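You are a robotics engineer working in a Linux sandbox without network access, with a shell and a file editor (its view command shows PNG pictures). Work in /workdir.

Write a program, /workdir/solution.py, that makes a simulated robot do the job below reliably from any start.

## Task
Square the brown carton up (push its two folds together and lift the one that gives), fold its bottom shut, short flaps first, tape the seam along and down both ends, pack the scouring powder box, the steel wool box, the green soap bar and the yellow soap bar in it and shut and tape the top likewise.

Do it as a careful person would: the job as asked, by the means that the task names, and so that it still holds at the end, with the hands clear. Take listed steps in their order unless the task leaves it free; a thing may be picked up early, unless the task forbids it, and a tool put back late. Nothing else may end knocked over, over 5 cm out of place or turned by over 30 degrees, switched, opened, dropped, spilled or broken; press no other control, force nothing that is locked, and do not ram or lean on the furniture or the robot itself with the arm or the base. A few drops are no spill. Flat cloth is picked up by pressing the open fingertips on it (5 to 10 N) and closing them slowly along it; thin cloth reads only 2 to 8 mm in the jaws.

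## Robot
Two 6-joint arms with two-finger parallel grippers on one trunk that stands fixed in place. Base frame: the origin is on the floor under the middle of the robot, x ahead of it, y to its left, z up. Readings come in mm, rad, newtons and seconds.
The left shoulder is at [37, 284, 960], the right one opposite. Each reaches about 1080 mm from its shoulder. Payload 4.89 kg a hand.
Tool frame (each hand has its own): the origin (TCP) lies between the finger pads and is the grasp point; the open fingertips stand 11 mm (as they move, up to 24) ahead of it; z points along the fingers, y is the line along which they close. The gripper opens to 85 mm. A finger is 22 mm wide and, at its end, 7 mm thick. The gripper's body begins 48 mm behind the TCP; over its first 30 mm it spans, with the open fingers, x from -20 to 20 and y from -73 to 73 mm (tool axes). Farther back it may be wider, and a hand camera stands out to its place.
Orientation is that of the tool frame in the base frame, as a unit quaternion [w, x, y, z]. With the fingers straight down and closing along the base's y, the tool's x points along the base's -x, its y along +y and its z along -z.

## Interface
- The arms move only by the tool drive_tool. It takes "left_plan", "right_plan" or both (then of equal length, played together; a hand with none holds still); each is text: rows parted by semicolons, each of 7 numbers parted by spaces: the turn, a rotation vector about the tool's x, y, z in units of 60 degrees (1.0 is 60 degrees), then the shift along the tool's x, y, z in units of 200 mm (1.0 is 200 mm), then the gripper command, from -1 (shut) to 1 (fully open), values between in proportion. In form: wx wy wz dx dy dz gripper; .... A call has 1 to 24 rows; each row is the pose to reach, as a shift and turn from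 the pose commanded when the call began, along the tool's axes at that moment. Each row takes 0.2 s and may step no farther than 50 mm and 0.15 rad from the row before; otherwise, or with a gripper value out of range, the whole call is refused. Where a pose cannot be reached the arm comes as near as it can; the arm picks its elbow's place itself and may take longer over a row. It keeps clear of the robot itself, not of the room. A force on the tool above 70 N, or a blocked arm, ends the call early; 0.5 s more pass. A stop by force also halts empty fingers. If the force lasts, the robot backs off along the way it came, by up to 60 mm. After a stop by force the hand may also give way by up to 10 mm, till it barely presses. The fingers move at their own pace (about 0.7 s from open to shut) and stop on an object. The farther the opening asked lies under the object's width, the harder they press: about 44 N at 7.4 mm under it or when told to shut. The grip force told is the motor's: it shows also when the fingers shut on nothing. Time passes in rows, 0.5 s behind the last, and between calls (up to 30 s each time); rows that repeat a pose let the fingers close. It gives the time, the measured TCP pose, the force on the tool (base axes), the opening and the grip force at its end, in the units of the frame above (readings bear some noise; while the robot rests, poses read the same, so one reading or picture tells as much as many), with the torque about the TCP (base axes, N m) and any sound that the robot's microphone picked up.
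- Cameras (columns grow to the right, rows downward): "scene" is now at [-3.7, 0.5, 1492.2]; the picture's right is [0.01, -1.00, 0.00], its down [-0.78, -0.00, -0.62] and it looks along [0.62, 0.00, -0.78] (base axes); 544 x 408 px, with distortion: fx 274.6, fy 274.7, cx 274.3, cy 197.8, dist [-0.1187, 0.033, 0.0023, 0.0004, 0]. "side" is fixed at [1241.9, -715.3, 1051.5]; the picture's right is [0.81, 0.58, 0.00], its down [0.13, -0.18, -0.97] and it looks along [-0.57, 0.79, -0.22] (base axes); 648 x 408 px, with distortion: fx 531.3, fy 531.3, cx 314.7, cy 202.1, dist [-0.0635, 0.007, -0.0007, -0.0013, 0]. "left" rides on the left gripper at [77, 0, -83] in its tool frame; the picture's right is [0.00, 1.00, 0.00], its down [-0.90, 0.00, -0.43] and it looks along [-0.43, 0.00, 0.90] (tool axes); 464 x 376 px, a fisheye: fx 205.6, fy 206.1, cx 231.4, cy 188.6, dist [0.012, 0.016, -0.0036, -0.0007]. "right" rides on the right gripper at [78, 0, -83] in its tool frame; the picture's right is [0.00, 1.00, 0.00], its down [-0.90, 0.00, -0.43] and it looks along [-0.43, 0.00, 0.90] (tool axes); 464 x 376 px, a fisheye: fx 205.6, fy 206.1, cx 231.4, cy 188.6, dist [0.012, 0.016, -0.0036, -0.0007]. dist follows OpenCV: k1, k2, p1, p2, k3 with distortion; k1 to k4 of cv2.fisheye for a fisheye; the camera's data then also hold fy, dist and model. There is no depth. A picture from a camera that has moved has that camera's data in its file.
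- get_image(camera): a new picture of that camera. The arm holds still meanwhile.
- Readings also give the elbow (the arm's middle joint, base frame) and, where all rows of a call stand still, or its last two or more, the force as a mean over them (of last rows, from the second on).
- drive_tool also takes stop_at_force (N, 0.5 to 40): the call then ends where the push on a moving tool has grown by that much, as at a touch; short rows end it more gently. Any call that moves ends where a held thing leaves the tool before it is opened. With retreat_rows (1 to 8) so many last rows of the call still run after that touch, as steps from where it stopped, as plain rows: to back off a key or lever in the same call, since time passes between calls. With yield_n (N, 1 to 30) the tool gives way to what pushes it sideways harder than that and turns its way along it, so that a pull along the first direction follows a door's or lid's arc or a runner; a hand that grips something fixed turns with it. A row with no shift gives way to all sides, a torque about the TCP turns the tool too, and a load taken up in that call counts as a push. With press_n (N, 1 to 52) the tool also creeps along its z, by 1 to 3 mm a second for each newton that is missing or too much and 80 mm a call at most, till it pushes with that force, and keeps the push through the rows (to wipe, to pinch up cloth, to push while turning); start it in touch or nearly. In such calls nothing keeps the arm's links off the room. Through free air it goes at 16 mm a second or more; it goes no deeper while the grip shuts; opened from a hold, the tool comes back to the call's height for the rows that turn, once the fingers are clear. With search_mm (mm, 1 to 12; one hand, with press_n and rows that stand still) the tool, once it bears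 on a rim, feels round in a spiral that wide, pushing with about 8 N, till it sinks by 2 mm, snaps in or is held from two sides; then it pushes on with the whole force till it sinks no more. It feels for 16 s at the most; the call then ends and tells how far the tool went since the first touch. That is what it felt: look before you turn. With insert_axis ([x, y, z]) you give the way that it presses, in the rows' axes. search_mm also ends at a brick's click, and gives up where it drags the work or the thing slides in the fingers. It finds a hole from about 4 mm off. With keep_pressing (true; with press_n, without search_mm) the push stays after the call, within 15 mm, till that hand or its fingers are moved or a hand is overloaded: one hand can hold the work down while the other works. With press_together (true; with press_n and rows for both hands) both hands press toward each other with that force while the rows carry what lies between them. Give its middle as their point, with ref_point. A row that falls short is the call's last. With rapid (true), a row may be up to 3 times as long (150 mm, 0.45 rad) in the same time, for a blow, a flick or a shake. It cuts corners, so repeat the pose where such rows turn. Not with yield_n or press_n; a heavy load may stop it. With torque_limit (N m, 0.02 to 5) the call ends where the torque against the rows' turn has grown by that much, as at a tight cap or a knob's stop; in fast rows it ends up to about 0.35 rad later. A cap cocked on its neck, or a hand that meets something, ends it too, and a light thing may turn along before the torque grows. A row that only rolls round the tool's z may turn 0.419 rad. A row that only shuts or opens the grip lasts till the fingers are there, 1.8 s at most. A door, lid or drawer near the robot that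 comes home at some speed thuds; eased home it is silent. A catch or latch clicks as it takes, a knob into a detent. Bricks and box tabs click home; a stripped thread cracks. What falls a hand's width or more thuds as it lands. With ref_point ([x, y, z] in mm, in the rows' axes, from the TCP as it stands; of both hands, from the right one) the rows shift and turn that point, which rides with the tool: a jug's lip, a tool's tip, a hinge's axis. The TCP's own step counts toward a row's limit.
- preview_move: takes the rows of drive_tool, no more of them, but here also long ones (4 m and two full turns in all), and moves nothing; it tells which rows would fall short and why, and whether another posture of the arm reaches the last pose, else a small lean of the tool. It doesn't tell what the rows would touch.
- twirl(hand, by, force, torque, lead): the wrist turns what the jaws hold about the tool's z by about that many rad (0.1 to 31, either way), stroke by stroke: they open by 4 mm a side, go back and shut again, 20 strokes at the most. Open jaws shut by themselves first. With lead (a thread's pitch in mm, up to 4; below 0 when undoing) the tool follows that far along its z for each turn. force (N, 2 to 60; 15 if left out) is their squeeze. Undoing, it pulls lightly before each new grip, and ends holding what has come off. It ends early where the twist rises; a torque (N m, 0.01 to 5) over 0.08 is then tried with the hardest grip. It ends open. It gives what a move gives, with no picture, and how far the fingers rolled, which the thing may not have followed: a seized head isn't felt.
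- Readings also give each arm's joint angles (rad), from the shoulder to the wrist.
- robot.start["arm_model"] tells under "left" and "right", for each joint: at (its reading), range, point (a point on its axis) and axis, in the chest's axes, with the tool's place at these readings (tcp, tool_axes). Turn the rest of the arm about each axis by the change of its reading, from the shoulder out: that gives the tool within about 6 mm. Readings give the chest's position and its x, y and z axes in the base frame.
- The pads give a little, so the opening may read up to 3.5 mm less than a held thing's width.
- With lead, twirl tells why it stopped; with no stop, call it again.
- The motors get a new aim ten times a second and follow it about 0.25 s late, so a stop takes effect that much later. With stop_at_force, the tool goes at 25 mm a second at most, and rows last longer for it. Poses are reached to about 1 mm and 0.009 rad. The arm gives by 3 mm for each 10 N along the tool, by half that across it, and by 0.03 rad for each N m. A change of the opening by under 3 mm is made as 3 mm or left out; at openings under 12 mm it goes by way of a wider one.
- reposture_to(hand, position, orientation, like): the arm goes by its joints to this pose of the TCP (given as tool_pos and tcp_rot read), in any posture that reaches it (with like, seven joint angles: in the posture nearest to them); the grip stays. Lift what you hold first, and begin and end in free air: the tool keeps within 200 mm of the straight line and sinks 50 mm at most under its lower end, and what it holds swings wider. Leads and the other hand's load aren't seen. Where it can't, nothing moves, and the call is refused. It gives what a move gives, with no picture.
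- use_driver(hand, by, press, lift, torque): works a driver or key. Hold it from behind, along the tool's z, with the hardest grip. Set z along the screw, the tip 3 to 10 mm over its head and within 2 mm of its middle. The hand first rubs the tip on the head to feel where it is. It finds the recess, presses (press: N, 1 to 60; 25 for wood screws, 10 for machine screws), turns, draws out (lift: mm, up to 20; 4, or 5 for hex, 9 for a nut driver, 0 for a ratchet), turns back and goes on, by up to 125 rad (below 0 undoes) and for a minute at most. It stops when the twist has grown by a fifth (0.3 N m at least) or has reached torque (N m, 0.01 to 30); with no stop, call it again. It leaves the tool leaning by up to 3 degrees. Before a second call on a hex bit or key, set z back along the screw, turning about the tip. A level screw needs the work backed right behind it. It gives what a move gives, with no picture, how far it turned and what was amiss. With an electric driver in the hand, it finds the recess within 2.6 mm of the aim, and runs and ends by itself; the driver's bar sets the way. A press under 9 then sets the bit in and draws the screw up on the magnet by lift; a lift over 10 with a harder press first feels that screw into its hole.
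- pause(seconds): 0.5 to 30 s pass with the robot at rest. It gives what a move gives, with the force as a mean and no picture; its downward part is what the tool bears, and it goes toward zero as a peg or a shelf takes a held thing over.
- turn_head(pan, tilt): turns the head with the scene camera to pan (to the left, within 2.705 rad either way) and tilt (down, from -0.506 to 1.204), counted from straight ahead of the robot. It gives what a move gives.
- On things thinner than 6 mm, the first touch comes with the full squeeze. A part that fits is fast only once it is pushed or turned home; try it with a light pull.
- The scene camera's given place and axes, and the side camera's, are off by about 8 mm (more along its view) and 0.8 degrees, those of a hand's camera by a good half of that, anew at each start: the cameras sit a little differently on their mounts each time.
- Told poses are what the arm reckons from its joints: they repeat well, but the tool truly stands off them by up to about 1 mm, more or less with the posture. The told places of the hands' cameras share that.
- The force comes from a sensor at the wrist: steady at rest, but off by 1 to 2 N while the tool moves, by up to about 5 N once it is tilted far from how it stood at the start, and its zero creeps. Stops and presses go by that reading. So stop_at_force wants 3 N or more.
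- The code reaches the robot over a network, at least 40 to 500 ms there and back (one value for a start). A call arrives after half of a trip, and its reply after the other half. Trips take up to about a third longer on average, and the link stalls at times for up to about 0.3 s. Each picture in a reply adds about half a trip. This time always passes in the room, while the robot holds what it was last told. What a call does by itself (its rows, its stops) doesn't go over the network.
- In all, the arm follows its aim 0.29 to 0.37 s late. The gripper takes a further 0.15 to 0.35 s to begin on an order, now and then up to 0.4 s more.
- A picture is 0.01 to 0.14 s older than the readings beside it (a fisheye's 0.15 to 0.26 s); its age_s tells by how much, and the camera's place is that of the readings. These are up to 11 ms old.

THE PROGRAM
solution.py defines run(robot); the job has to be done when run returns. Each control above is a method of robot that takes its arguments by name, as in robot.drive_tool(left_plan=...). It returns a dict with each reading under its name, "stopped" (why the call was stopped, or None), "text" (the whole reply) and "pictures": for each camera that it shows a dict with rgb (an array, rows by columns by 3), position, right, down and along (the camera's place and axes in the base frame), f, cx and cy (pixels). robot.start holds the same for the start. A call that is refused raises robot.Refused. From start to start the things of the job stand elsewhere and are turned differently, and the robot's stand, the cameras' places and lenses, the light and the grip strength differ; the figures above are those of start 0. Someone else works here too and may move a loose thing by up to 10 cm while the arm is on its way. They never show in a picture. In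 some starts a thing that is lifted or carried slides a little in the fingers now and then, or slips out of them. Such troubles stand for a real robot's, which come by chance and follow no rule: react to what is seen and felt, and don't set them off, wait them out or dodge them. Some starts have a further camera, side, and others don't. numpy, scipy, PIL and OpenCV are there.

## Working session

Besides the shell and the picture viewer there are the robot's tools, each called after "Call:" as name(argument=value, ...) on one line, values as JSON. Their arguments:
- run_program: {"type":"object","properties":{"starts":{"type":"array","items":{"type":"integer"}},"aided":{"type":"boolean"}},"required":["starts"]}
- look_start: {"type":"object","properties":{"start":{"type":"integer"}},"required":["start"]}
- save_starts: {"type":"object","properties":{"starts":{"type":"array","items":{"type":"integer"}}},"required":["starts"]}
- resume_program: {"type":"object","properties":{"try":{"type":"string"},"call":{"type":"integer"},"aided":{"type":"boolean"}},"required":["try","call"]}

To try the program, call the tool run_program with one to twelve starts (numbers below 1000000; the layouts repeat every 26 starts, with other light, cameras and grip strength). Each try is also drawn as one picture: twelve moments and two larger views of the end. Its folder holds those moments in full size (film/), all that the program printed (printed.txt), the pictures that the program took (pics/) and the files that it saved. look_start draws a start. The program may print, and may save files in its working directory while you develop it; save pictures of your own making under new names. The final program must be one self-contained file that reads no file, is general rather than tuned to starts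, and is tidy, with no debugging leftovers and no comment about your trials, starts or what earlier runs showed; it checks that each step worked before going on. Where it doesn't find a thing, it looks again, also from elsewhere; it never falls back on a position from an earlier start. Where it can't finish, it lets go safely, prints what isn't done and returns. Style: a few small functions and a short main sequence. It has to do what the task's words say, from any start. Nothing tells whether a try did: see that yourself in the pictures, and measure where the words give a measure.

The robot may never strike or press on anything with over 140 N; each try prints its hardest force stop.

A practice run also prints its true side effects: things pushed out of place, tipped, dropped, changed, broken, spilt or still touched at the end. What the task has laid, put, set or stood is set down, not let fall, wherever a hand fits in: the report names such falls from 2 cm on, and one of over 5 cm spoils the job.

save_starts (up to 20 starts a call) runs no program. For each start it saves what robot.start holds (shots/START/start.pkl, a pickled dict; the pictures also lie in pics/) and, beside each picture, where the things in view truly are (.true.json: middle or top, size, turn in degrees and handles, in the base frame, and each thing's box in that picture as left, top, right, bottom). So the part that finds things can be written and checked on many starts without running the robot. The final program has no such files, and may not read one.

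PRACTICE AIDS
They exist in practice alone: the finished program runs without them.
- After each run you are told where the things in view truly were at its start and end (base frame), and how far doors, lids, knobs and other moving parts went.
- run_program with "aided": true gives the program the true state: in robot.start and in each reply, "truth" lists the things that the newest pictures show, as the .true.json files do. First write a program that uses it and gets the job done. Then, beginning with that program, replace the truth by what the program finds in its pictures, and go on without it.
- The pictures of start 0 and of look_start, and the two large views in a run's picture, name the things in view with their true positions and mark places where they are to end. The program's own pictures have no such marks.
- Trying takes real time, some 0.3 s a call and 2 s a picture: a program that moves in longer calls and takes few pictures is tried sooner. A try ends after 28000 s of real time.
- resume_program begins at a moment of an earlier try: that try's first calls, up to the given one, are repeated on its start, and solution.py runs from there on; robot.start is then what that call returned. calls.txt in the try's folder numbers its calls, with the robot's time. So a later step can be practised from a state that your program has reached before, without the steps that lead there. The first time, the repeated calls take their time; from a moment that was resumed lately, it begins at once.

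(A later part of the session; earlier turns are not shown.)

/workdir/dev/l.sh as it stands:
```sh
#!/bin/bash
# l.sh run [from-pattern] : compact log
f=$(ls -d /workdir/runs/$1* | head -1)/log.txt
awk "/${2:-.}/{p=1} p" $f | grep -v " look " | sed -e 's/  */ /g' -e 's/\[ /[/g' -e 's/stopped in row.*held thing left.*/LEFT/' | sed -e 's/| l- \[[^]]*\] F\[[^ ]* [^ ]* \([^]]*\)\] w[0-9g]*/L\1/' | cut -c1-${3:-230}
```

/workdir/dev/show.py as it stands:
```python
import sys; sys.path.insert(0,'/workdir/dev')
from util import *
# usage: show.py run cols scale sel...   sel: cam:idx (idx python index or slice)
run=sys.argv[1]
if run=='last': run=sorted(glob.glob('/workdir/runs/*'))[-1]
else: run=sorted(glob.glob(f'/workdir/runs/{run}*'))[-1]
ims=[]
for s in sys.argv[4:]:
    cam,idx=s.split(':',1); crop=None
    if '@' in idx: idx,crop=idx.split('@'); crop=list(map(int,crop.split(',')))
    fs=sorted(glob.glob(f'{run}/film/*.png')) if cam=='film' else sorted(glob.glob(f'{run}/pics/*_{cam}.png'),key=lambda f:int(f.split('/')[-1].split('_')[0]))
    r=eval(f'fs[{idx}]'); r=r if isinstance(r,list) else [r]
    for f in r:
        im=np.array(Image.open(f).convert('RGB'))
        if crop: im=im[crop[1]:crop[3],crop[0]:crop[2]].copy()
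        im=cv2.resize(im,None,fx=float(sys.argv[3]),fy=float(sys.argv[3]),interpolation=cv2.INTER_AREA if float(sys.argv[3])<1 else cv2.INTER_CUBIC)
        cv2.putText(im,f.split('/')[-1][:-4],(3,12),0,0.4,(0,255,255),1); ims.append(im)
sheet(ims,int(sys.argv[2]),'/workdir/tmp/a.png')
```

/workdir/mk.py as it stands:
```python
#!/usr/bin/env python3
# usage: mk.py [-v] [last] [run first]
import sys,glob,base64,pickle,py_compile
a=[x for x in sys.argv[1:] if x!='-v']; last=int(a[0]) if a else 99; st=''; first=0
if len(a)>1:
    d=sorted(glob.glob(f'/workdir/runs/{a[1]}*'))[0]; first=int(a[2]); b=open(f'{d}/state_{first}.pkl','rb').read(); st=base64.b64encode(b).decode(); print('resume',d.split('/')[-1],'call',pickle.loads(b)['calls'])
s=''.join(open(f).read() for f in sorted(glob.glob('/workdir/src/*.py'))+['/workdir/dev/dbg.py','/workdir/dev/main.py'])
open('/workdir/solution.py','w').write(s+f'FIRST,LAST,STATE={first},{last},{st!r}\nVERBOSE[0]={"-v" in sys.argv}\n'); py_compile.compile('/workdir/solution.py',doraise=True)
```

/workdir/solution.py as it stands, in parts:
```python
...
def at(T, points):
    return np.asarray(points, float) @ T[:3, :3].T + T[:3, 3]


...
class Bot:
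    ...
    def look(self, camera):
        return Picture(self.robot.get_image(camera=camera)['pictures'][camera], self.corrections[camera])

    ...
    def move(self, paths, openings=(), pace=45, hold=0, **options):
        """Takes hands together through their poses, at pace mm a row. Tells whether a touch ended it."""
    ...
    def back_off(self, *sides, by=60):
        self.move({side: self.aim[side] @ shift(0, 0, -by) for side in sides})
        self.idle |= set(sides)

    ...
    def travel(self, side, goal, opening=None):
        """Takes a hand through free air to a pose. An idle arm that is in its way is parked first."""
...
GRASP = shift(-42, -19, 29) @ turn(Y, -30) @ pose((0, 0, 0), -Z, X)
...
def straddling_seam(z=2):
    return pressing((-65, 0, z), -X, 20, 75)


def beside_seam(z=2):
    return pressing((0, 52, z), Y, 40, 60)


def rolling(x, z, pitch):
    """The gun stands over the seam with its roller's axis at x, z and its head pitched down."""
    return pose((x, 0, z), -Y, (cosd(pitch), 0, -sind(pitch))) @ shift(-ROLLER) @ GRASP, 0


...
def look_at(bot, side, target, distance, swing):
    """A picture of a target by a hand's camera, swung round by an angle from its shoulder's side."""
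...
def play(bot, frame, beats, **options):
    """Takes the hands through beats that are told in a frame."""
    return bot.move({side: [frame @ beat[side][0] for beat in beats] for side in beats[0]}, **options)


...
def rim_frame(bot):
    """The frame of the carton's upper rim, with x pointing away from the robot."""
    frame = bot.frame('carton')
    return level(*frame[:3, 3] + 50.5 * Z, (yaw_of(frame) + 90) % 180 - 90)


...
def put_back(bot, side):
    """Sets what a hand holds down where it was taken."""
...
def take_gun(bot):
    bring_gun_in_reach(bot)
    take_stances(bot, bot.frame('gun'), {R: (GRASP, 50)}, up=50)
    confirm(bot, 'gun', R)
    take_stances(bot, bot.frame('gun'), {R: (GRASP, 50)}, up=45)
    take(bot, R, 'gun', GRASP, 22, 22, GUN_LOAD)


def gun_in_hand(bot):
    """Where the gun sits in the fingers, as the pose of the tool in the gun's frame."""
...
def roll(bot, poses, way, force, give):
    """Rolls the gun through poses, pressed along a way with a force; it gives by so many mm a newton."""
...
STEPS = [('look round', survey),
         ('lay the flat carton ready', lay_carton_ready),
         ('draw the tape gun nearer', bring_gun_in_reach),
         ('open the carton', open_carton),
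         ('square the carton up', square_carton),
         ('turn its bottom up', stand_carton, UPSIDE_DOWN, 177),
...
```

Call:
resume_program(try="047_start0", call=252, aided=true)

```text
start 0: the program ran to its end; ended at 1044 s after 172 calls; force stops 0; side effects: none; picture: runs/050_start0/film.png
truly, at the start (base frame, mm): brown carton middle [721.0, -1.0, 740.0], turned -21.0 degrees; scouring powder box middle [392.0, 129.0, 761.0], turned -12.0 degrees; brown carton inside top [705.0, -42.0, 816.0], turned -21.0 degrees; steel wool box middle [490.0, 111.0, 760.0], turned -8.0 degrees; green soap bar middle [368.0, 8.0, 757.0], turned -9.0 degrees; yellow soap bar middle [467.0, -11.0, 757.0], turned -14.0 degrees; brown carton back bottom flap middle [829.0, -137.0, 749.0], turned to 0.0 degrees (shut 90.0, open 0.0); blue tray middle [429.0, 59.0, 744.0], turned -11.0 degrees; brown carton front bottom flap middle [689.0, -84.0, 740.0], turned to 0.0 degrees (shut 90.0, open 0.0); brown carton right bottom flap middle [863.0, -146.0, 742.0], turned to -0.0 degrees (shut 90.0, open 0.0); brown carton left bottom flap middle [658.0, -67.0, 746.0], turned to 0.0 degrees (shut 90.0, open 0.0); checked towel middle [518.0, 438.0, 763.0], its own corners [[431.0, 485.0, 739.0], [526.0, 427.0, 739.0], [617.0, 388.0, 739.0], [498.0, 525.0, 739.0]], 23% lying open; brown carton left top flap middle [719.0, 91.0, 746.0], turned to 0.0 degrees (shut 90.0, open 0.0); brown carton left wall middle [688.0, 12.0, 746.0], turned to 2.0 degrees (shut 90.0, open 0.0); brown carton front top flap middle [753.0, 82.0, 740.0], turned to 0.0 degrees (shut 90.0, open 0.0); brown carton back wall middle [861.0, -55.0, 749.0], turned to 178.0 degrees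 (shut 90.0, open 0.0)
truly, at the end (base frame, mm): brown carton middle [696.0, -108.0, 790.0], turned 151.0 degrees; scouring powder box middle [779.0, -63.0, 764.0], turned -119.0 degrees; steel wool box middle [778.0, -63.0, 801.0], turned 59.0 degrees; green soap bar middle [696.0, -15.0, 760.0], turned -120.0 degrees; yellow soap bar middle [693.0, -15.0, 790.0], turned -120.0 degrees; checked towel middle [518.0, 438.0, 763.0], its own corners [[431.0, 485.0, 739.0], [526.0, 427.0, 739.0], [617.0, 388.0, 739.0], [498.0, 525.0, 739.0]], 23% lying open; blue tray middle [429.0, 59.0, 744.0], turned -11.0 degrees
truly, parts that move: brown carton back bottom flap turns from 90 (shut) to 0 (open) degrees: 0 at the start, 0 to 90.2 on the way, 90 at the end; brown carton front bottom flap turns from 90 (shut) to 0 (open) degrees: 0 at the start, 0 to 90.2 on the way, 90 at the end; brown carton right bottom flap turns from 90 (shut) to 0 (open) degrees: -0 at the start, -0 to 89.9 on the way, 89.7 at the end; brown carton left bottom flap turns from 90 (shut) to 0 (open) degrees: 0 at the start, 0 to 89.9 on the way, 89.7 at the end; brown carton left top flap turns from 90 (shut) to 0 (open) degrees: 0 at the start, 0 to 92.4 on the way, 90 at the end; brown carton left wall turns from 90 (shut) to 0 (open) degrees: 2 at the start, 2 to 91.3 on the way, 91.3 at the end; brown carton front top flap turns from 90 (shut) to 0 (open) degrees: 0 at the start, -2.4 to 90.3 on the way, 90.2 at the end; brown carton back wall turns from 90 (shut) to 0 (open) degrees: 178 at the start, 88.7 to 178 on the way, 88.7 at the end
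ALL DONE t=1044
```

```bash
cd /workdir && dev/l.sh 050 "STEP 12" 150 | grep -v "^#" | cut -c1-110; dev/l.sh 050 "STEP 17" 170 | grep -v "^ " | head -95
```

```text
STEP 12 pack the scouring powder box call 252 t=642
 find scouring powder box 0.84 (394 128 78.1) e(2 -1 0.1)
 grasp right (0, 15, 180, 0) 9
 find scouring powder box 0.75 (393 130 77.6) e(0 1 -0.4)
 grasp right (0, 15, 180, 0) 10
 carton 0.75 [732.5 -41.3 790.7] corner 86.7 91.3 e [-0.3 4.2 0.7] babo=90 frbo=90 lebo=90 ribo=90
 carton 0.74 [731. -39.1 790.7] corner 87.7 91.3 e [-1.8 6.4 0.7] babo=90 frbo=90 lebo=90 ribo=90
 set at -3.2
 packed 0.79
STEP 13 pack the steel wool box call 271 t=687
 find steel wool box 0.77 (491 110 82.7) e(1 -1 0.7)
 grasp right (0, 15, 0, 180) 13
 find steel wool box 0.80 (489 110 81.4) e(-1 -1 -0.6)
 grasp right (0, 15, 0, 180) 13
 carton 0.65 [734.2 -40.8 790.7] corner 88.7 91.3 e [1.5 4.7 0.7] babo=90 frbo=90 lebo=90
 carton 0.65 [734.2 -41.2 790.7] corner 88.7 91.3 e [1.5 4.3 0.7] babo=90 frbo=90 lebo=90
 set at -3.1
 packed 0.93
STEP 14 pack the green soap bar call 290 t=730
 find green soap bar 0.80 (369 8 81.2) e(1 -0 0.2)
 grasp right (18, 5, 0, 0) 7
 find green soap bar 0.79 (367 7 80.6) e(-1 -2 -0.4)
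 grasp right (18, 5, 0, 0) 7
 carton 0.63 [738.3 -45.3 790.7] corner 91.6 91.3 e [5.6 0.2 0.7] babo=90 frbo=90 lebo=90 ribo=90
 carton 0.63 [738.4 -45. 790.7] corner 92.0 91.3 e [5.7 0.5 0.7] babo=90 frbo=90 lebo=90 ribo=90
 set at 1.1
 packed 0.70
STEP 15 pack the yellow soap bar call 310 t=782
 find yellow soap bar 0.85 (468 -11 75.4) e(0 1 -0.6)
 grasp right (0, 15, 0, 0) 14
 find yellow soap bar 0.88 (466 -13 76.1) e(-1 -2 0.1)
 grasp right (0, 15, 0, 0) 14
 carton 0.68 [734.5 -43.7 790.7] corner 88.5 91.3 e [1.7 1.8 0.7] babo=90 frbo=90 lebo=90 ribo=90
 carton 0.68 [734.3 -43.5 790.7] corner 88.7 91.3 e [1.6 2. 0.7] babo=90 frbo=90 lebo=90 ribo=90
 set at -0.2
 packed 0.78
STEP 16 bring the tape gun in reach again call 329 t=829
 find gun 0.72 (977 -86 56.5) e(-0 2 -0.5)
STEP 17 fold the top flaps call 331 t=836
 carton 0.62 [736.9 -42.6 790.7] corner 90.0 91.3 e [4.1 2.9 0.7] babo=90 frbo=90 ribo=90
 carton 0.62 [737. -42.7 790.7] corner 90.7 91.3 e [4.2 2.8 0.7] babo=90 frbo=90 ribo=90
STEP 18 shut the top call 351 t=897
 carton 0.66 [736.6 -44.2 790.7] corner 91.5 91.3 e [1.3 -2.2 0.7] babo=90 bato=88 frbo=90 frto=89 lebo=90 let
 carton 0.66 [736.4 -44.7 790.7] corner 91.5 91.3 e [1.2 -2.7 0.7] babo=90 bato=88 frbo=90 frto=89 lebo=90 let
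STEP 19 tape the top call 361 t=921
 find gun 0.74 (977 -85 56.8) e(1 3 -0.2)
 find gun 0.71 (977 -85 56.7) e(0 2 -0.3)
 in hand 0.62912035 [-0.5 -1.4 1.6]
 sounds 15 2
STEP 20 put the tape gun down again call 415 t=1015
STEP 21 slide the tape gun back call 421 t=1035
 find gun 0.72 (981 -79 57.1) e(-1 4 0.1)
 gun from home 8 1
STEP 22 clear the hands call 423 t=1039
ALL DONE t=1044
STEP 17 fold the top flaps call 331 t=836
#332 t=842 | l10 [671 -1 1125] F[-0.3 1.7 0.4] w85 
#334 t=848 | l11 [440 330 1090] F[0.3 2. 0.6] w85 
#335 t=851 | r10 [582 -129 1080] F[-0.6 0.4 -0.2] w85 
#337 t=856 | l10 [597 11 942] F[0.1 1.7 -0.1] w60 
#338 t=858 | r7 [802 -105 950] F[-1.2 0.5 -0.4] w85 
#339 t=861 | l2 [597 12 878] F[0.2 1.7 0.9] w60 | r2 [803 -105 886] F[-0.7 0.2 -0.5] w85 
#340 t=865 | l18 [650 -19 854] F[-0.4 3. 8.3] w60 | r18 [757 -80 849] F[-1.2 -2.7 5.1] w86 
#341 t=868 L7.4 | r11 [726 -62 846] F[0.3 -0.7 2.1] w85 
#342 t=869 | l2 [621 -2 898] F[0.5 2.2 -0.1] w60 
#343 t=873 | l4 [651 95 917] F[-0.4 1.3 -0.4] w40 
#344 t=876 | l2 [690 72 897] F[-0.6 1.7 0.6] w40 | r2 [726 -62 846] F[-0.1 -0.2 3.5] w85 
#345 t=878 | l3 [690 72 897] F[-0.5 -0.8 0.5] w4g39 
#346 t=881 | l11 [668 32 874] F[-0.3 -0.1 0.1] w4g40 
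#347 t=882 | l3 [668 34 872] F[1.6 3.4 0.7] w40 
#348 t=884 | l2 [629 66 893] F[0.3 1.7 0.1] w40 
#349 t=891 | l20 [798 64 912] F[-0.4 1. -0.4] w60 
#350 t=896 | l21 [753 -14 863] F[0.8 4.5 7.4] w60 
#351 t=897 L7.9 | r3 [726 -62 945] F[-0.5 0.4 -0.8] w85 
STEP 18 shut the top call 351 t=897
#352 t=898 | l1 [753 -15 863] F[-0.1 4.1 15. ] w61g4 
#353 t=903 L14.3 | r8 [675 -152 914] F[-0.5 0.8 -0.4] w40 
#354 t=909 L14.6 | r24 [720 -74 866] F[-3.3 -2.9 7.6] w41 
#355 t=910 | l1 [752 -16 887] F[-1.2 1.4 1.9] w60 | r- [721 -73 866] F[-3.4 -2.3 8.7] w41 
#356 t=913 | l12 [680 -1 919] F[0.8 1. 0.9] w75 | r- [721 -73 866] F[-3.2 -2. 8.5] w40 
#357 t=915 | l9 [676 -9 859] F[1.4 1.6 9.6] w76 | r- [721 -73 866] F[-2.7 -2.1 8. ] w40 
#358 t=916 L10.2 | r2 [704 -103 910] F[-0.4 1. -0.5] w40 
#360 t=921 L10.1 | r5 [625 -106 1070] F[-0.7 0. -0.7] w85 
STEP 19 tape the top call 361 t=921
#362 t=928 L11.5 | r8 [919 -69 951] F[-1.1 0.6 0.4] w85 
#364 t=933 L10.8 | r20 [970 -130 818] F[-0.6 0.8 -0.4] w50 
#366 t=934 L10.7 | r1 [971 -131 813] F[-0.9 0.7 -0.1] w50 
#367 t=937 L11.  | r2 [971 -131 768] F[-0.4 0.9 -0.4] w50 
#368 t=939 L11.  | r3 [970 -131 768] F[-0.3 1. 1.3] w22g43 
#369 t=940 L10.8 | r6 [970 -131 818] F[-0.7 0.7 -4.5] w22g43 
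#370 t=942 | l1 [676 -10 858] F[-2.7 3.8 16.3] w77g8 
#371 t=950 L15.7 | r24 [941 -162 989] F[-1. 0.6 -4.5] w22g43 
#372 t=951 L16.7 | r2 [904 -137 972] F[-0.7 1. -4.3] w22g44 
#374 t=953 L16.5 | r4 [890 -132 971] F[-0.6 1.2 -4.2] w22g44 
#375 t=954 L16.4 | r3 [887 -129 971] F[-0.8 1. -4.5] w22g45 
#376 t=956 L16.3 | r3 [881 -126 971] F[-0.1 0.6 -4.4] w22g43 
#377 t=957 L16.6 | r3 [878 -125 971] F[2. -0.6 -4.1] w22g44 
#378 t=958 L16.9 | r3 [876 -124 971] F[3. -1.4 -4.2] w22g44 rip
#379 t=959 L16.2 | r3 [875 -124 971] F[3.3 -1.3 -4. ] w22g44 
#380 t=961 L16.5 | r3 [874 -123 972] F[3.4 -1.9 -4.2] w22g44 
#381 t=962 L16.4 | r4 [874 -123 986] F[3.6 -1.3 -4.8] w22g44 snap, rip
#382 t=964 L16.5 | r4 [873 -123 1001] F[3.8 -1.9 -4.8] w22g43 
#383 t=965 L16.4 | r4 [873 -123 1016] F[3.6 -1.9 -5. ] w22g43 rip
#384 t=967 L16.6 | r6 [874 -123 1044] F[-0.7 1.2 -4.5] w22g44 
#385 t=968 L16.6 | r5 [854 -111 1047] F[-0.7 1. -4.3] w22g44 
#386 t=970 L16.4 | r3 [854 -111 1042] F[-1.2 0.9 -4.1] w22g44 
#387 t=971 L16.5 | r3 [853 -112 1038] F[-1.2 1.2 -4. ] w22g44 
#388 t=972 L16.1 | r3 [854 -112 1037] F[-0.6 0.9 0.3] w22g44 rip
#389 t=974 L15.9 | r3 [854 -112 1037] F[-0.4 0.5 3.6] w22g44 
#390 t=975 L15.7 | r4 [834 -101 1037] F[-0.1 0.5 3.3] w22g44 rip
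#391 t=976 L15.6 | r4 [815 -91 1037] F[0.2 0.5 6. ] w22g44 rip
#392 t=978 | l1 [662 -4 888] F[-0.1 1.3 0.5] w75 LEFT
#393 t=979 | l1 [664 -4 888] F[0.6 1.8 0.7] w75 
#394 t=982 | l12 [767 11 892] F[-1.8 0.8 -0.1] w60 
#395 t=983 | l3 [768 11 863] F[-3.6 1.3 17. ] w61g3 
#396 t=984 L16.9 | r4 [816 -90 1046] F[-1. 1.2 -4.8] w22g44 
#397 t=986 L16.8 | r3 [816 -90 1041] F[-0.9 0.7 -4.5] w22g44 
#398 t=987 L17.  | r3 [816 -90 1039] F[-0.8 0.9 -4.2] w22g44 
#399 t=988 L16.7 | r3 [815 -89 1037] F[-0.4 0.8 1.6] w22g44 
#400 t=990 L16.4 | r3 [816 -90 1037] F[-0.5 0.5 4.1] w22g44 
#401 t=992 L16.7 | r7 [764 -62 1040] F[-0.4 0.1 4. ] w22g44 rip
#402 t=994 L16.8 | r7 [713 -34 1039] F[-0.3 0.4 3.4] w22g44 rip
#403 t=996 L16.7 | r7 [662 -5 1034] F[-0.3 0.4 2.6] w22g44 rip
#404 t=998 L17.  | r7 [612 23 1025] F[-0.4 0.2 2.3] w22g44 rip
#405 t=1000 L16.6 | r7 [562 50 1013] F[-1. -0.3 2.8] w22g44 rip
#406 t=1002 L17.  | r7 [496 87 961] F[-1.5 0.5 -4. ] w22g44 
#407 t=1004 L16.3 | r5 [484 94 936] F[-1.5 0.6 -3.8] w22g44 
#408 t=1005 L16.5 | r3 [488 92 936] F[-1.8 0.5 -4. ] w22g44 
#409 t=1006 L16.9 | r3 [491 91 936] F[-3.9 1.9 -3.6] w22g44 
#410 t=1007 L16.9 | r3 [492 90 936] F[-5.8 2.9 -3.5] w22g44 rip
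#411 t=1009 L16.7 | r4 [492 90 922] F[-6.4 3.4 -3.3] w22g44 rip
#412 t=1010 L16.3 | r4 [492 89 906] F[-6. 3.2 -2.9] w22g44 rip
#413 t=1012 L16.5 | r4 [492 89 894] F[-6.2 3.6 -3.1] w22g44 snap, rip
#414 t=1014 L16.4 | r6 [515 77 972] F[-1.4 0.9 -4.3] w22g44 
#415 t=1015 | l2 [786 45 902] F[-0.7 0.7 -0.1] w60 
STEP 20 put the tape gun down again call 415 t=1015
#416 t=1019 | l17 [441 330 1089] F[0.6 2. 0.2] w60 
#417 t=1028 | r24 [950 -49 888] F[-1. 0.5 -4.5] w22g44 snap
#418 t=1029 | r4 [971 -131 808] F[-0.5 1.2 -4.6] w22g44 
#419 t=1032 | r2 [972 -132 767] F[-0.7 0.5 -2.3] w22g44 touch 
#420 t=1034 | r3 [972 -131 767] F[-0.7 0.4 -0.3] w47 
#421 t=1035 | r2 [972 -130 827] F[-0.5 1. -1.1] w47 
STEP 21 slide the tape gun back call 421 t=1035
#422 t=1039 | r20 [918 -66 949] F[-0.7 0. -0.5] w85 
STEP 22 clear the hands call 423 t=1039
#424 t=1044 | r16 [469 -415 1094] F[-0.8 0.4 -0.3] w85 
ALL DONE t=1044
```

View /workdir/runs/050_start0/film.png

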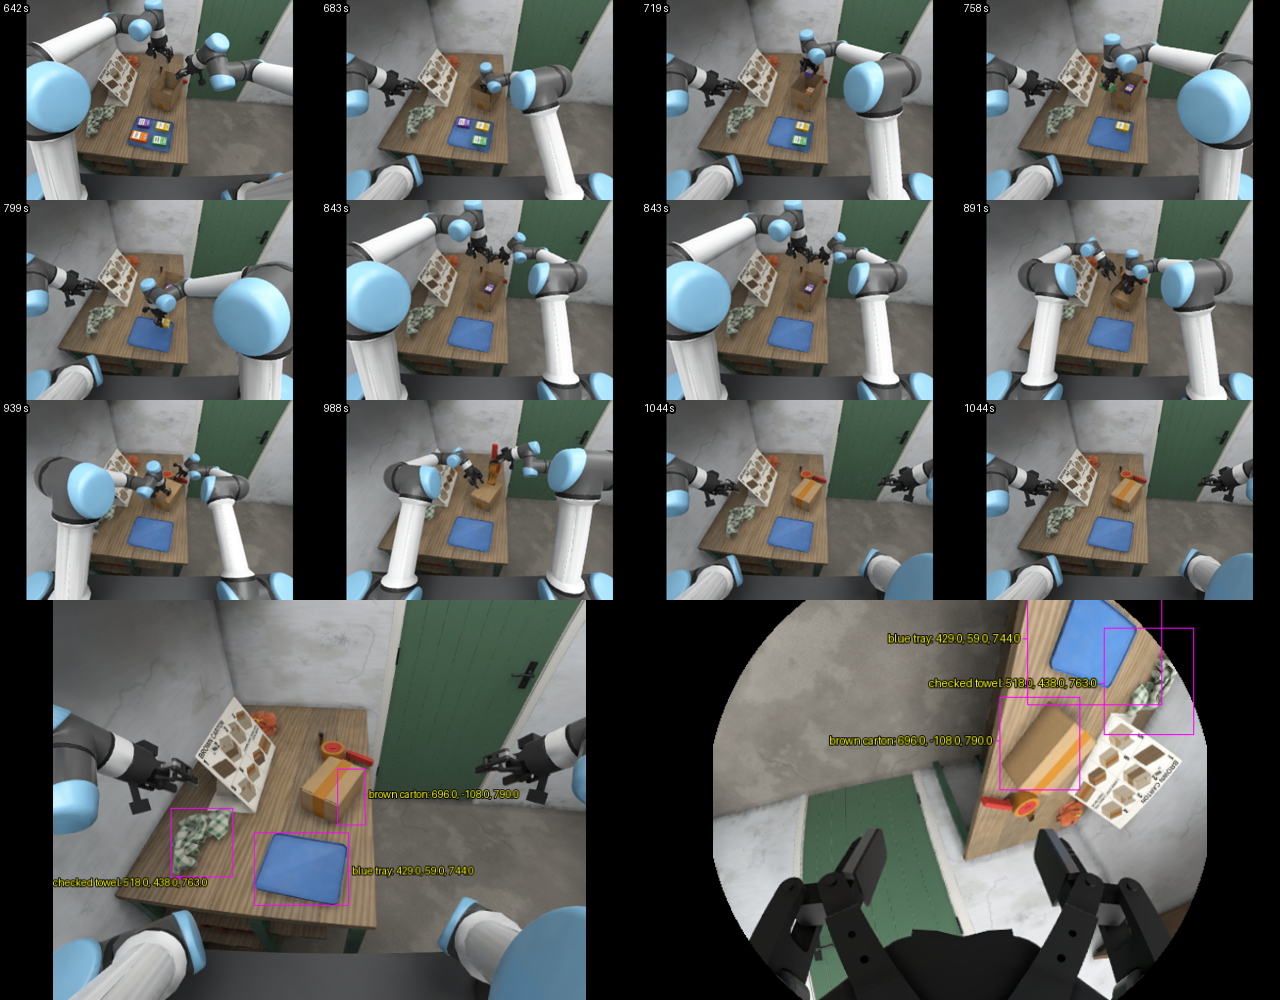

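```bash
cd /workdir && dev/l.sh 047 "STEP 9" 170 | grep -v "^ " | grep -B1 "rip\|snap" | cut -c1-90; python3 dev/show.py 050 1 4 film:-1@250,130,390,260
```

```text
#178 t=442 L24.3 | r3 [864 -88 1046] F[3.8 -0.9 -3.2] w22g44 
#179 t=444 L24.6 | r4 [864 -87 1060] F[3.8 -1.2 -4.1] w22g43 rip
#180 t=445 L24.3 | r4 [863 -87 1075] F[4. -0.8 -4.3] w22g44 
#181 t=447 L24.1 | r4 [863 -87 1090] F[4.3 -1.1 -4.6] w22g44 rip
--
#185 t=453 L24.7 | r3 [840 -77 1112] F[-1.2 1.5 -3.6] w22g44 
#186 t=454 L23.4 | r3 [840 -77 1112] F[-0.1 1. 3. ] w22g44 rip
#187 t=455 L23.9 | r3 [840 -77 1112] F[-0.3 1.2 3.1] w22g44 
#188 t=457 L24.2 | r4 [820 -68 1112] F[0. 0.5 4.7] w22g44 rip
#189 t=458 L23.8 | r4 [800 -59 1112] F[0.3 0.7 4.9] w22g44 rip
--
#197 t=470 L15.6 | r3 [798 -59 1112] F[-0.7 1.3 3.2] w22g44 
#198 t=472 L15.7 | r7 [745 -35 1115] F[-1. 1.6 6.2] w22g44 rip
#199 t=474 L15.5 | r7 [691 -11 1114] F[0.1 0.7 3.7] w22g44 rip
#200 t=476 L15.7 | r7 [639 12 1108] F[-0.2 0.6 4.3] w22g44 rip
#201 t=478 L15.7 | r7 [586 37 1100] F[-0.6 0.8 4.3] w22g43 rip
#202 t=480 L15.7 | r7 [535 60 1088] F[-0.8 0.9 3.5] w22g44 rip
--
#206 t=487 L15.7 | r3 [461 93 1011] F[-1.5 0.8 -3.3] w22g44 
#207 t=488 L15.7 | r3 [463 93 1011] F[-5.7 2.4 -2.9] w22g44 rip
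#208 t=489 L15.6 | r4 [463 93 996] F[-5.6 2.5 -2.6] w22g44 rip
#209 t=491 L15.8 | r4 [464 92 980] F[-6.4 3.1 -2.4] w22g44 rip
--
#212 t=494 L16.  | r1 [512 71 1019] F[-1.6 1. -3.4] w22g44 
#213 t=495 L15.9 | r1 [522 67 1026] F[-3.8 2.3 -3.5] w22g44 snap
```

View /workdir/tmp/a.png

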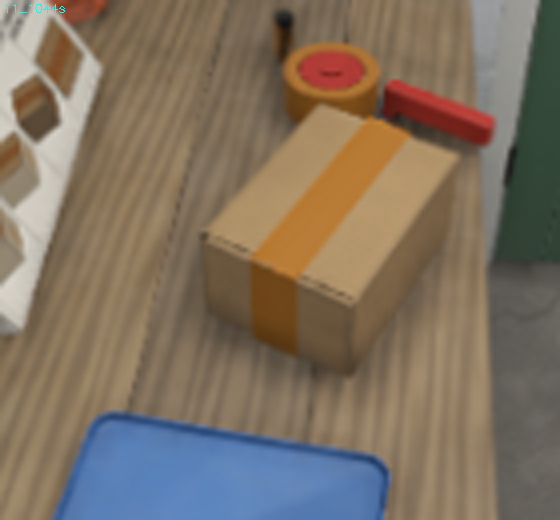

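```bash
cd /workdir && cat dev/e13.py | head -60; grep -h "rip\|snap" runs/033*/printed.txt | cut -c1-170 | head -40; dev/l.sh 045 "STEP 9" 170 | grep -v "^ " | grep -B1 "rip\|snap" | cut -c1-90 | head -8
```

```text
def run(robot):
    b = Bot(robot)
    b.grip['left'] = 80
    G = upside(b, ('side',))
    SHOW[:] = ['red tape gun']
    GR = shift(-42, -19, 0) @ turn(Y, -34) @ down(X)
    def gun(u, z, be): return gun_at(G, u, z, be) @ GR
    b.move(left=shift(0,0,-11) @ b.aim['left'], right=gun(140, 110, 95), hold=1)
    b.move(right=gun(124, 110, 95), step=4, hold=2)
    for z in (120, 130, 140, 150, 160, 170): b.move(right=gun(124, z, 95), step=10)
    state(b)
    b.move(right=[gun(126, 180, 95), gun(126, 192, 95), gun(118, 198, 95), gun(108, 198, 92), gun(104, 190, 90)], step=8, hold=1)
    for u in (90, 75, 60): b.move(right=gun(u, 190, 90), step=8)
    state(b, ('side', 'left'))
    side = G @ shift(0, 52, 179) @ turn(X, -45) @ down(Y) @ shift(-11, 0, -ahead(60))
    b.move(left=[b.aim['left'] @ shift(0, 0, -40), shift(0,0,30) @ side], gl=60)
    b.move(left=shift(0,0,-8) @ side, step=15, hold=1)
    for u in (20, -20, -60, -104): b.move(right=gun(u, 190, np.interp(u, [-104, 60], [50, 90])), step=15)
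    state(b)
    b.move(right=[gun(-112, 192, 50), gun(-125, 192, 40), gun(-132, 180, 30), gun(-128, 168, 25)], step=20)
    b.move(right=gun(-122, 168, 25), step=4, hold=1)
    for z in (155, 140, 125, 110): b.move(right=gun(-122, z, 25), step=8)
    state(b, ('side', 'left'))
    for be in (35, 42, 48, 54): b.move(right=gun(-125, 110, be))
    b.move(right=gun(-170, 130, 54), step=15, hold=1)
    b.move(right=shift(-30,-250,50) @ b.aim['right'], left=shift(0,0,80) @ b.aim['left'])
    b.transit(left=G @ cam_pose(np.array([-200, 0, 330.]), (-60, 0, 150), -X), lift=20)
    state(b, ('side', 'left'))
t=322.8 n=12 | r p[ 911. -179. 1124.] err[-0.9 -0.1  4. ] 0.006 F[ 0.8 -0.3  3.9] w21.8  {'heard': 'rip'}
t=324.4 n=2 | r p[ 898. -176. 1124.] err[-0.9 -0.2  3.9] 0.005 F[ 0.7 -0.5  4.7] w21.8  {'heard': 'rip'}
t=327.5 n=2 | r p[ 868. -169. 1124.] err[-1.  -0.5  4. ] 0.007 F[ 0.6 -0.3  3.8] w21.8  {'heard': 'rip'}
t=338.1 n=5 | r p[ 799. -151. 1127.] err[-0.8 -0.2  4.1] 0.018 F[ 0.9 -0.6  7.5] w21.8  {'heard': 'rip'}
t=340.2 n=5 | r p[ 730. -135. 1124.] err[-1.1 -0.8  3.4] 0.024 F[ 0.1 -0.6  6.2] w21.8  {'heard': 'rip'}
t=342.2 n=5 | r p[ 661. -117. 1115.] err[-1.  -0.5  2.4] 0.026 F[-0.2 -0.3  3. ] w21.8  {'heard': 'rip, rip'}
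t=344.5 n=6 | r p[ 588.  -99. 1099.] err[-1.2 -0.4  1. ] 0.026 F[-0.2  0.1  2.4] w21.8  {'heard': 'rip'}
t=349.9 n=3 | r p[ 512.  -80. 1019.] err[-1.7  0.3 -1.7] 0.010 F[-5.3  1.6 -3.9] w21.8  {'heard': 'rip'}
t=351.4 n=2 | r p[ 512.  -80. 1007.] err[-1.4  0.2 -1.1] 0.010 F[-5.6  1.6 -3.3] w21.8  {'heard': 'rip'}
t=353.0 n=2 | r p[513. -80. 992.] err[-1.1  0.1 -1.2] 0.011 F[-5.6  1.9 -3.7] w21.8  {'heard': 'rip'}
t=366.2 n=6 | l p[794. -92. 978.] err[ -0.3  -0.5 -40.2] 0.003 F[ 2.6  1.3 -1.3] w59.9 | r p[ 521. -212. 1067.] err[ 15.1 123.1 -26.8] 0.006 F[-1.   0.3 -4.2] w21.8 stopp
```

```bash
cd /workdir && cat > dev/x5.py <<'E'
def tape_seam(bot):
    def gun(*places):
        return [rim @ rolling(*place)[0] @ inv(GRASP) @ grasp for place in places]
    rim, grasp = rim_frame(bot), GRASP
    take_gun(bot)
    play(bot, rim, [{L: straddling_seam(-8)}])
    bot.look('scene'); bot.robot.get_image(camera='side')
    bot.travel(R, *gun((150, -43, 93)))
    grasp, bot.sounds = gun_in_hand(bot), ''
    roll(bot, gun(*[(128, z, 93) for z in range(-43, -2, 4)]), -rim[:3, 0], 5.5, 1)
    bot.move({R: gun((126, 3, 93), (127, 15, 93), (118, 21, 93))}, pace=8)
    roll(bot, gun(*[(x, 14, 90) for x in range(108, 59, -4)]), -Z, 8, 0.4)
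    bot.robot.get_image(camera='side')
    bot.back_off(L, by=40)
    play(bot, rim, [{L: beside_seam(30)}], openings={L: 60})
    play(bot, rim, [{L: beside_seam(-6)}], pace=15)
    roll(bot, gun(*[(x, 14, np.interp(x, [-104, 60], [50, 90])) for x in np.linspace(60, -104, 6)]), -Z, 8, 0.4)
    bot.move({R: gun((-112, 15, 50), (-125, 15, 40), (-132, 3, 30))}, pace=20)
    roll(bot, gun(*[(-128, z, 25) for z in range(-7, -44, -4)]), rim[:3, 0], 5.5, 0.8)
    for pitch in (40, 48, 52, 56, 60):
        if 'snap' not in bot.sounds:
            bot.move({R: gun((-124, -43, pitch))})
    bot.move({R: gun((-170, -30, 54))}, pace=15)
    bot.holding_down.clear()
    bot.back_off(L)
    put_back(bot, R)
    look_at(bot, L, at(rim, (-114, 0, -40)), 250, 0); bot.robot.get_image(camera='side')
STEPS[19] = ('tape', tape_seam)
E
./mk.py 19 050 19 && cat dev/x5.py >> solution.py
```

```text
resume 050_start0 call 361
```

Call:
resume_program(try="050_start0", call=361, aided=true)

```text
start 0: the program ran to its end; ended at 1067 s after 91 calls; force stops 0; side effects: none; picture: runs/051_start0/film.png
truly, at the start (base frame, mm): brown carton middle [721.0, -1.0, 740.0], turned -21.0 degrees; scouring powder box middle [392.0, 129.0, 761.0], turned -12.0 degrees; brown carton inside top [705.0, -42.0, 816.0], turned -21.0 degrees; steel wool box middle [490.0, 111.0, 760.0], turned -8.0 degrees; green soap bar middle [368.0, 8.0, 757.0], turned -9.0 degrees; yellow soap bar middle [467.0, -11.0, 757.0], turned -14.0 degrees; brown carton back bottom flap middle [829.0, -137.0, 749.0], turned to 0.0 degrees (shut 90.0, open 0.0); blue tray middle [429.0, 59.0, 744.0], turned -11.0 degrees; brown carton front bottom flap middle [689.0, -84.0, 740.0], turned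 to 0.0 degrees (shut 90.0, open 0.0); brown carton right bottom flap middle [863.0, -146.0, 742.0], turned to -0.0 degrees (shut 90.0, open 0.0); brown carton left bottom flap middle [658.0, -67.0, 746.0], turned to 0.0 degrees (shut 90.0, open 0.0); checked towel middle [518.0, 438.0, 763.0], its own corners [[431.0, 485.0, 739.0], [526.0, 427.0, 739.0], [617.0, 388.0, 739.0], [498.0, 525.0, 739.0]], 23% lying open; brown carton left top flap middle [719.0, 91.0, 746.0], turned to 0.0 degrees (shut 90.0, open 0.0); brown carton left wall middle [688.0, 12.0, 746.0], turned to 2.0 degrees (shut 90.0, open 0.0); brown carton front top flap middle [753.0, 82.0, 740.0], turned to 0.0 degrees (shut 90.0, open 0.0); brown carton back wall middle [861.0, -55.0, 749.0], turned to 178.0 degrees (shut 90.0, open 0.0)
truly, at the end (base frame, mm): brown carton middle [696.0, -109.0, 790.0], turned 151.0 degrees; red tape gun middle [981.0, -86.0, 767.0], turned 57.0 degrees; brown carton right top flap middle [671.0, -7.0, 837.0], turned to 90.0 degrees (shut 90.0, open 0.0); brown carton left wall middle [833.0, -97.0, 790.0], turned to 91.3 degrees (shut 90.0, open 0.0); brown carton right wall middle [638.0, 13.0, 790.0], turned to 91.3 degrees (shut 90.0, open 0.0); brown carton front top flap middle [715.0, -75.0, 841.0], turned to 90.2 degrees (shut 90.0, open 0.0); brown carton left top flap middle [800.0, -78.0, 837.0], turned to 90.0 degrees (shut 90.0, open 0.0); brown carton back top flap middle [756.0, -10.0, 841.0], turned to 90.3 degrees (shut 90.0, open 0.0); brown carton back wall middle [775.0, 24.0, 790.0], turned to 88.7 degrees (shut 90.0, open 0.0); brown carton front bottom flap middle [715.0, -75.0, 740.0], turned to 90.0 degrees (shut 90.0, open 0.0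); brown carton back bottom flap middle [756.0, -10.0, 740.0], turned to 90.0 degrees (shut 90.0, open 0.0); blue tray middle [429.0, 59.0, 744.0], turned -11.0 degrees; carton leaflet middle [864.0, 337.0, 870.0], turned -3.0 degrees
truly, parts that move: brown carton back bottom flap turns from 90 (shut) to 0 (open) degrees: 0 at the start, 0 to 90.2 on the way, 90 at the end; brown carton front bottom flap turns from 90 (shut) to 0 (open) degrees: 0 at the start, 0 to 90.2 on the way, 90 at the end; brown carton right bottom flap turns from 90 (shut) to 0 (open) degrees: -0 at the start, -0 to 89.9 on the way, 89.7 at the end; brown carton left bottom flap turns from 90 (shut) to 0 (open) degrees: 0 at the start, 0 to 89.9 on the way, 89.7 at the end; brown carton left top flap turns from 90 (shut) to 0 (open) degrees: 0 at the start, 0 to 92.4 on the way, 90 at the end; brown carton left wall turns from 90 (shut) to 0 (open) degrees: 2 at the start, 2 to 91.3 on the way, 91.3 at the end; brown carton front top flap turns from 90 (shut) to 0 (open) degrees: 0 at the start, -2.4 to 90.3 on the way, 90.2 at the end; brown carton back wall turns from 90 (shut) to 0 (open) degrees: 178 at the start, 88.7 to 178 on the way, 88.7 at the end
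```

```bash
cd /workdir && dev/l.sh 051 "in hand" 170 | cut -c1-90 | sed -e 's/ t=.*| r/ r/' -e 's/w22g4.//'; python3 dev/show.py 051 2 1 side:: left:-1
```

```text
 in hand 0.6785082 [2.3 -1.5 5.3]
#376 r5 [891 -131 982] F[-0.8 1.1 -4.5]  
#377 r3 [886 -129 983] F[-0.7 0.9 -4.2]  
#378 r3 [882 -126 983] F[-0.7 1.1 -4.5]  
#379 r3 [877 -125 982] F[1.9 -0.4 -4.3]  
#380 r3 [876 -123 982] F[2.5 -1. -4. ]  rip
#381 r3 [875 -123 983] F[2.8 -1.4 -4.1]  
#382 r3 [874 -123 984] F[2.9 -1.4 -4.6]  
#383 r3 [874 -122 984] F[4.4 -2. -3.7]  
#384 r3 [874 -122 987] F[3.2 -1.9 -4.9]  
#385 r3 [874 -122 990] F[3.7 -1.8 -5.1]  rip
#386 r3 [873 -123 995] F[3.9 -1.8 -5.1]  
#387 r3 [873 -123 999] F[3.8 -1.9 -5.3]  
#388 r3 [873 -122 1003] F[3.9 -1.9 -5.4]  
#389 r3 [873 -122 1006] F[3.3 -1.9 -4.8]  
#390 r3 [873 -122 1011] F[3.9 -1.8 -4.9]  rip
#391 r3 [873 -122 1015] F[4. -2.1 -5.1]  
#392 r3 [873 -123 1019] F[3.6 -2. -5.1]  
#393 r3 [873 -123 1023] F[4. -2. -5.3]  
#394 r6 [875 -122 1047] F[-0.9 1. -4.5]  
#395 r5 [857 -113 1049] F[-0.7 0.8 -4.2]  
#396 r3 [857 -112 1044] F[-0.8 1.1 -4.5]  
#397 r3 [858 -113 1041] F[-1. 1. -4.3]  
#398 r3 [858 -113 1040] F[0. 0.5 2.4]  rip
#399 r3 [857 -114 1040] F[0.1 0.6 3.7]  
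#400 r3 [854 -112 1040] F[0. 0.8 3.4]  
#401 r3 [851 -110 1040] F[0.5 0.4 4.5]  
#402 r3 [847 -108 1040] F[0.3 0.2 4.3]  
#403 r3 [843 -106 1040] F[0. 0.7 3.5]  
#404 r3 [840 -104 1040] F[-0.1 0.2 3.5]  
#405 r3 [836 -102 1040] F[-0.1 0.4 3.7]  rip
#406 r3 [833 -100 1040] F[0.2 0.2 3.7]  
#407 r3 [830 -99 1040] F[0.2 0.4 4.3]  
#408 r3 [826 -96 1040] F[-0.2 0.3 4. ]  
#409 r3 [822 -94 1040] F[0.1 0.4 3.2]  rip
#410 r3 [819 -92 1040] F[0. 0.6 4.1]  
#411 r3 [815 -90 1040] F[0.1 0.9 4. ]  
#413 t=999 | l1 [663 -4 888] F[0.1 0.9 0.3] w75 LEFT
#414 t=1000 | l1 [663 -4 888] F[0.4 0.9 0.3] w75 
#415 t=1003 | l12 [767 12 892] F[0. 0.7 0.5] w60 
#416 t=1004 | l3 [768 11 863] F[-1.3 0.4 15.8] w61 
#417 r4 [816 -90 1049] F[-1. 0.9 -4.5]  
#418 r3 [816 -89 1044] F[-1. 0.8 -4.5]  
#419 r3 [815 -89 1041] F[-1. 1. -4.3]  
#420 r3 [816 -90 1040] F[-0.4 0.7 2.4]  
#421 r7 [764 -62 1043] F[-0.8 0. 4.7]  rip
#422 r7 [713 -33 1041] F[-0.3 0.6 3.4]  rip
#423 r7 [661 -5 1036] F[-0.7 0.3 3.2]  rip
#424 r7 [611 24 1027] F[0. 0.2 2.8]  rip
#425 r7 [561 50 1015] F[-0.6 0.3 2.1]  rip
#426 r3 [561 51 1015] F[-0.7 -0.1 3.2]  
#427 r7 [494 88 962] F[-1.3 0.3 -4. ]  
#428 r5 [481 96 939] F[-1.1 0.4 -4.2]  
#429 r3 [486 94 939] F[-1.6 0.5 -4.2]  
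#430 r3 [489 92 939] F[-3.7 1.6 -4.2]  
#431 r3 [490 91 940] F[-5.4 2.7 -3.7]  rip
#432 r3 [490 91 936] F[-5.5 2.7 -3.7]  
#433 r3 [490 90 932] F[-5.7 3.1 -3. ]  rip
#434 r3 [490 90 928] F[-6.2 3.2 -3.5]  
#435 r3 [490 90 924] F[-6. 3.3 -3.4]  
#436 r3 [490 90 920] F[-6.1 3.2 -3.3]  
#437 r3 [490 91 916] F[-5.4 2.5 -3.5]  
#438 r3 [490 90 911] F[-5.8 2.8 -3.5]  rip
#439 r3 [490 90 907] F[-5.6 3.1 -3.5]  
#440 r3 [491 90 903] F[-5.7 3.1 -3.9]  
#441 r2 [520 74 940] F[-3.4 1.9 -4.2]  snap, rip, snap, rip
#442 r3 [514 77 978] F[-1. 0.8 -4.4]  
#443 t=1043 | l2 [786 45 902] F[-0.5 0.9 -0.2] w60 
#444 t=1047 | l17 [439 330 1089] F[0.7 1.8 0.5] w60 
#445 r24 [930 -20 920] F[-0.7 0.8 -4.2]  snap
#446 r6 [971 -132 808] F[-0.7 1.1 -4.2]  
#447 r2 [972 -133 768] F[-0.3 0.7 -2.4]  touch 
#448 r3 [972 -132 768] F[-0.6 0.9 -0.3] w47 
#449 r2 [972 -131 828] F[-0.4 0.6 -0.9] w47 
#450 t=1066 | l10 [626 18 962] F[0.3 1.3 0.4] w85 
STEP 20 put the tape gun down again call 452 t=1066
```

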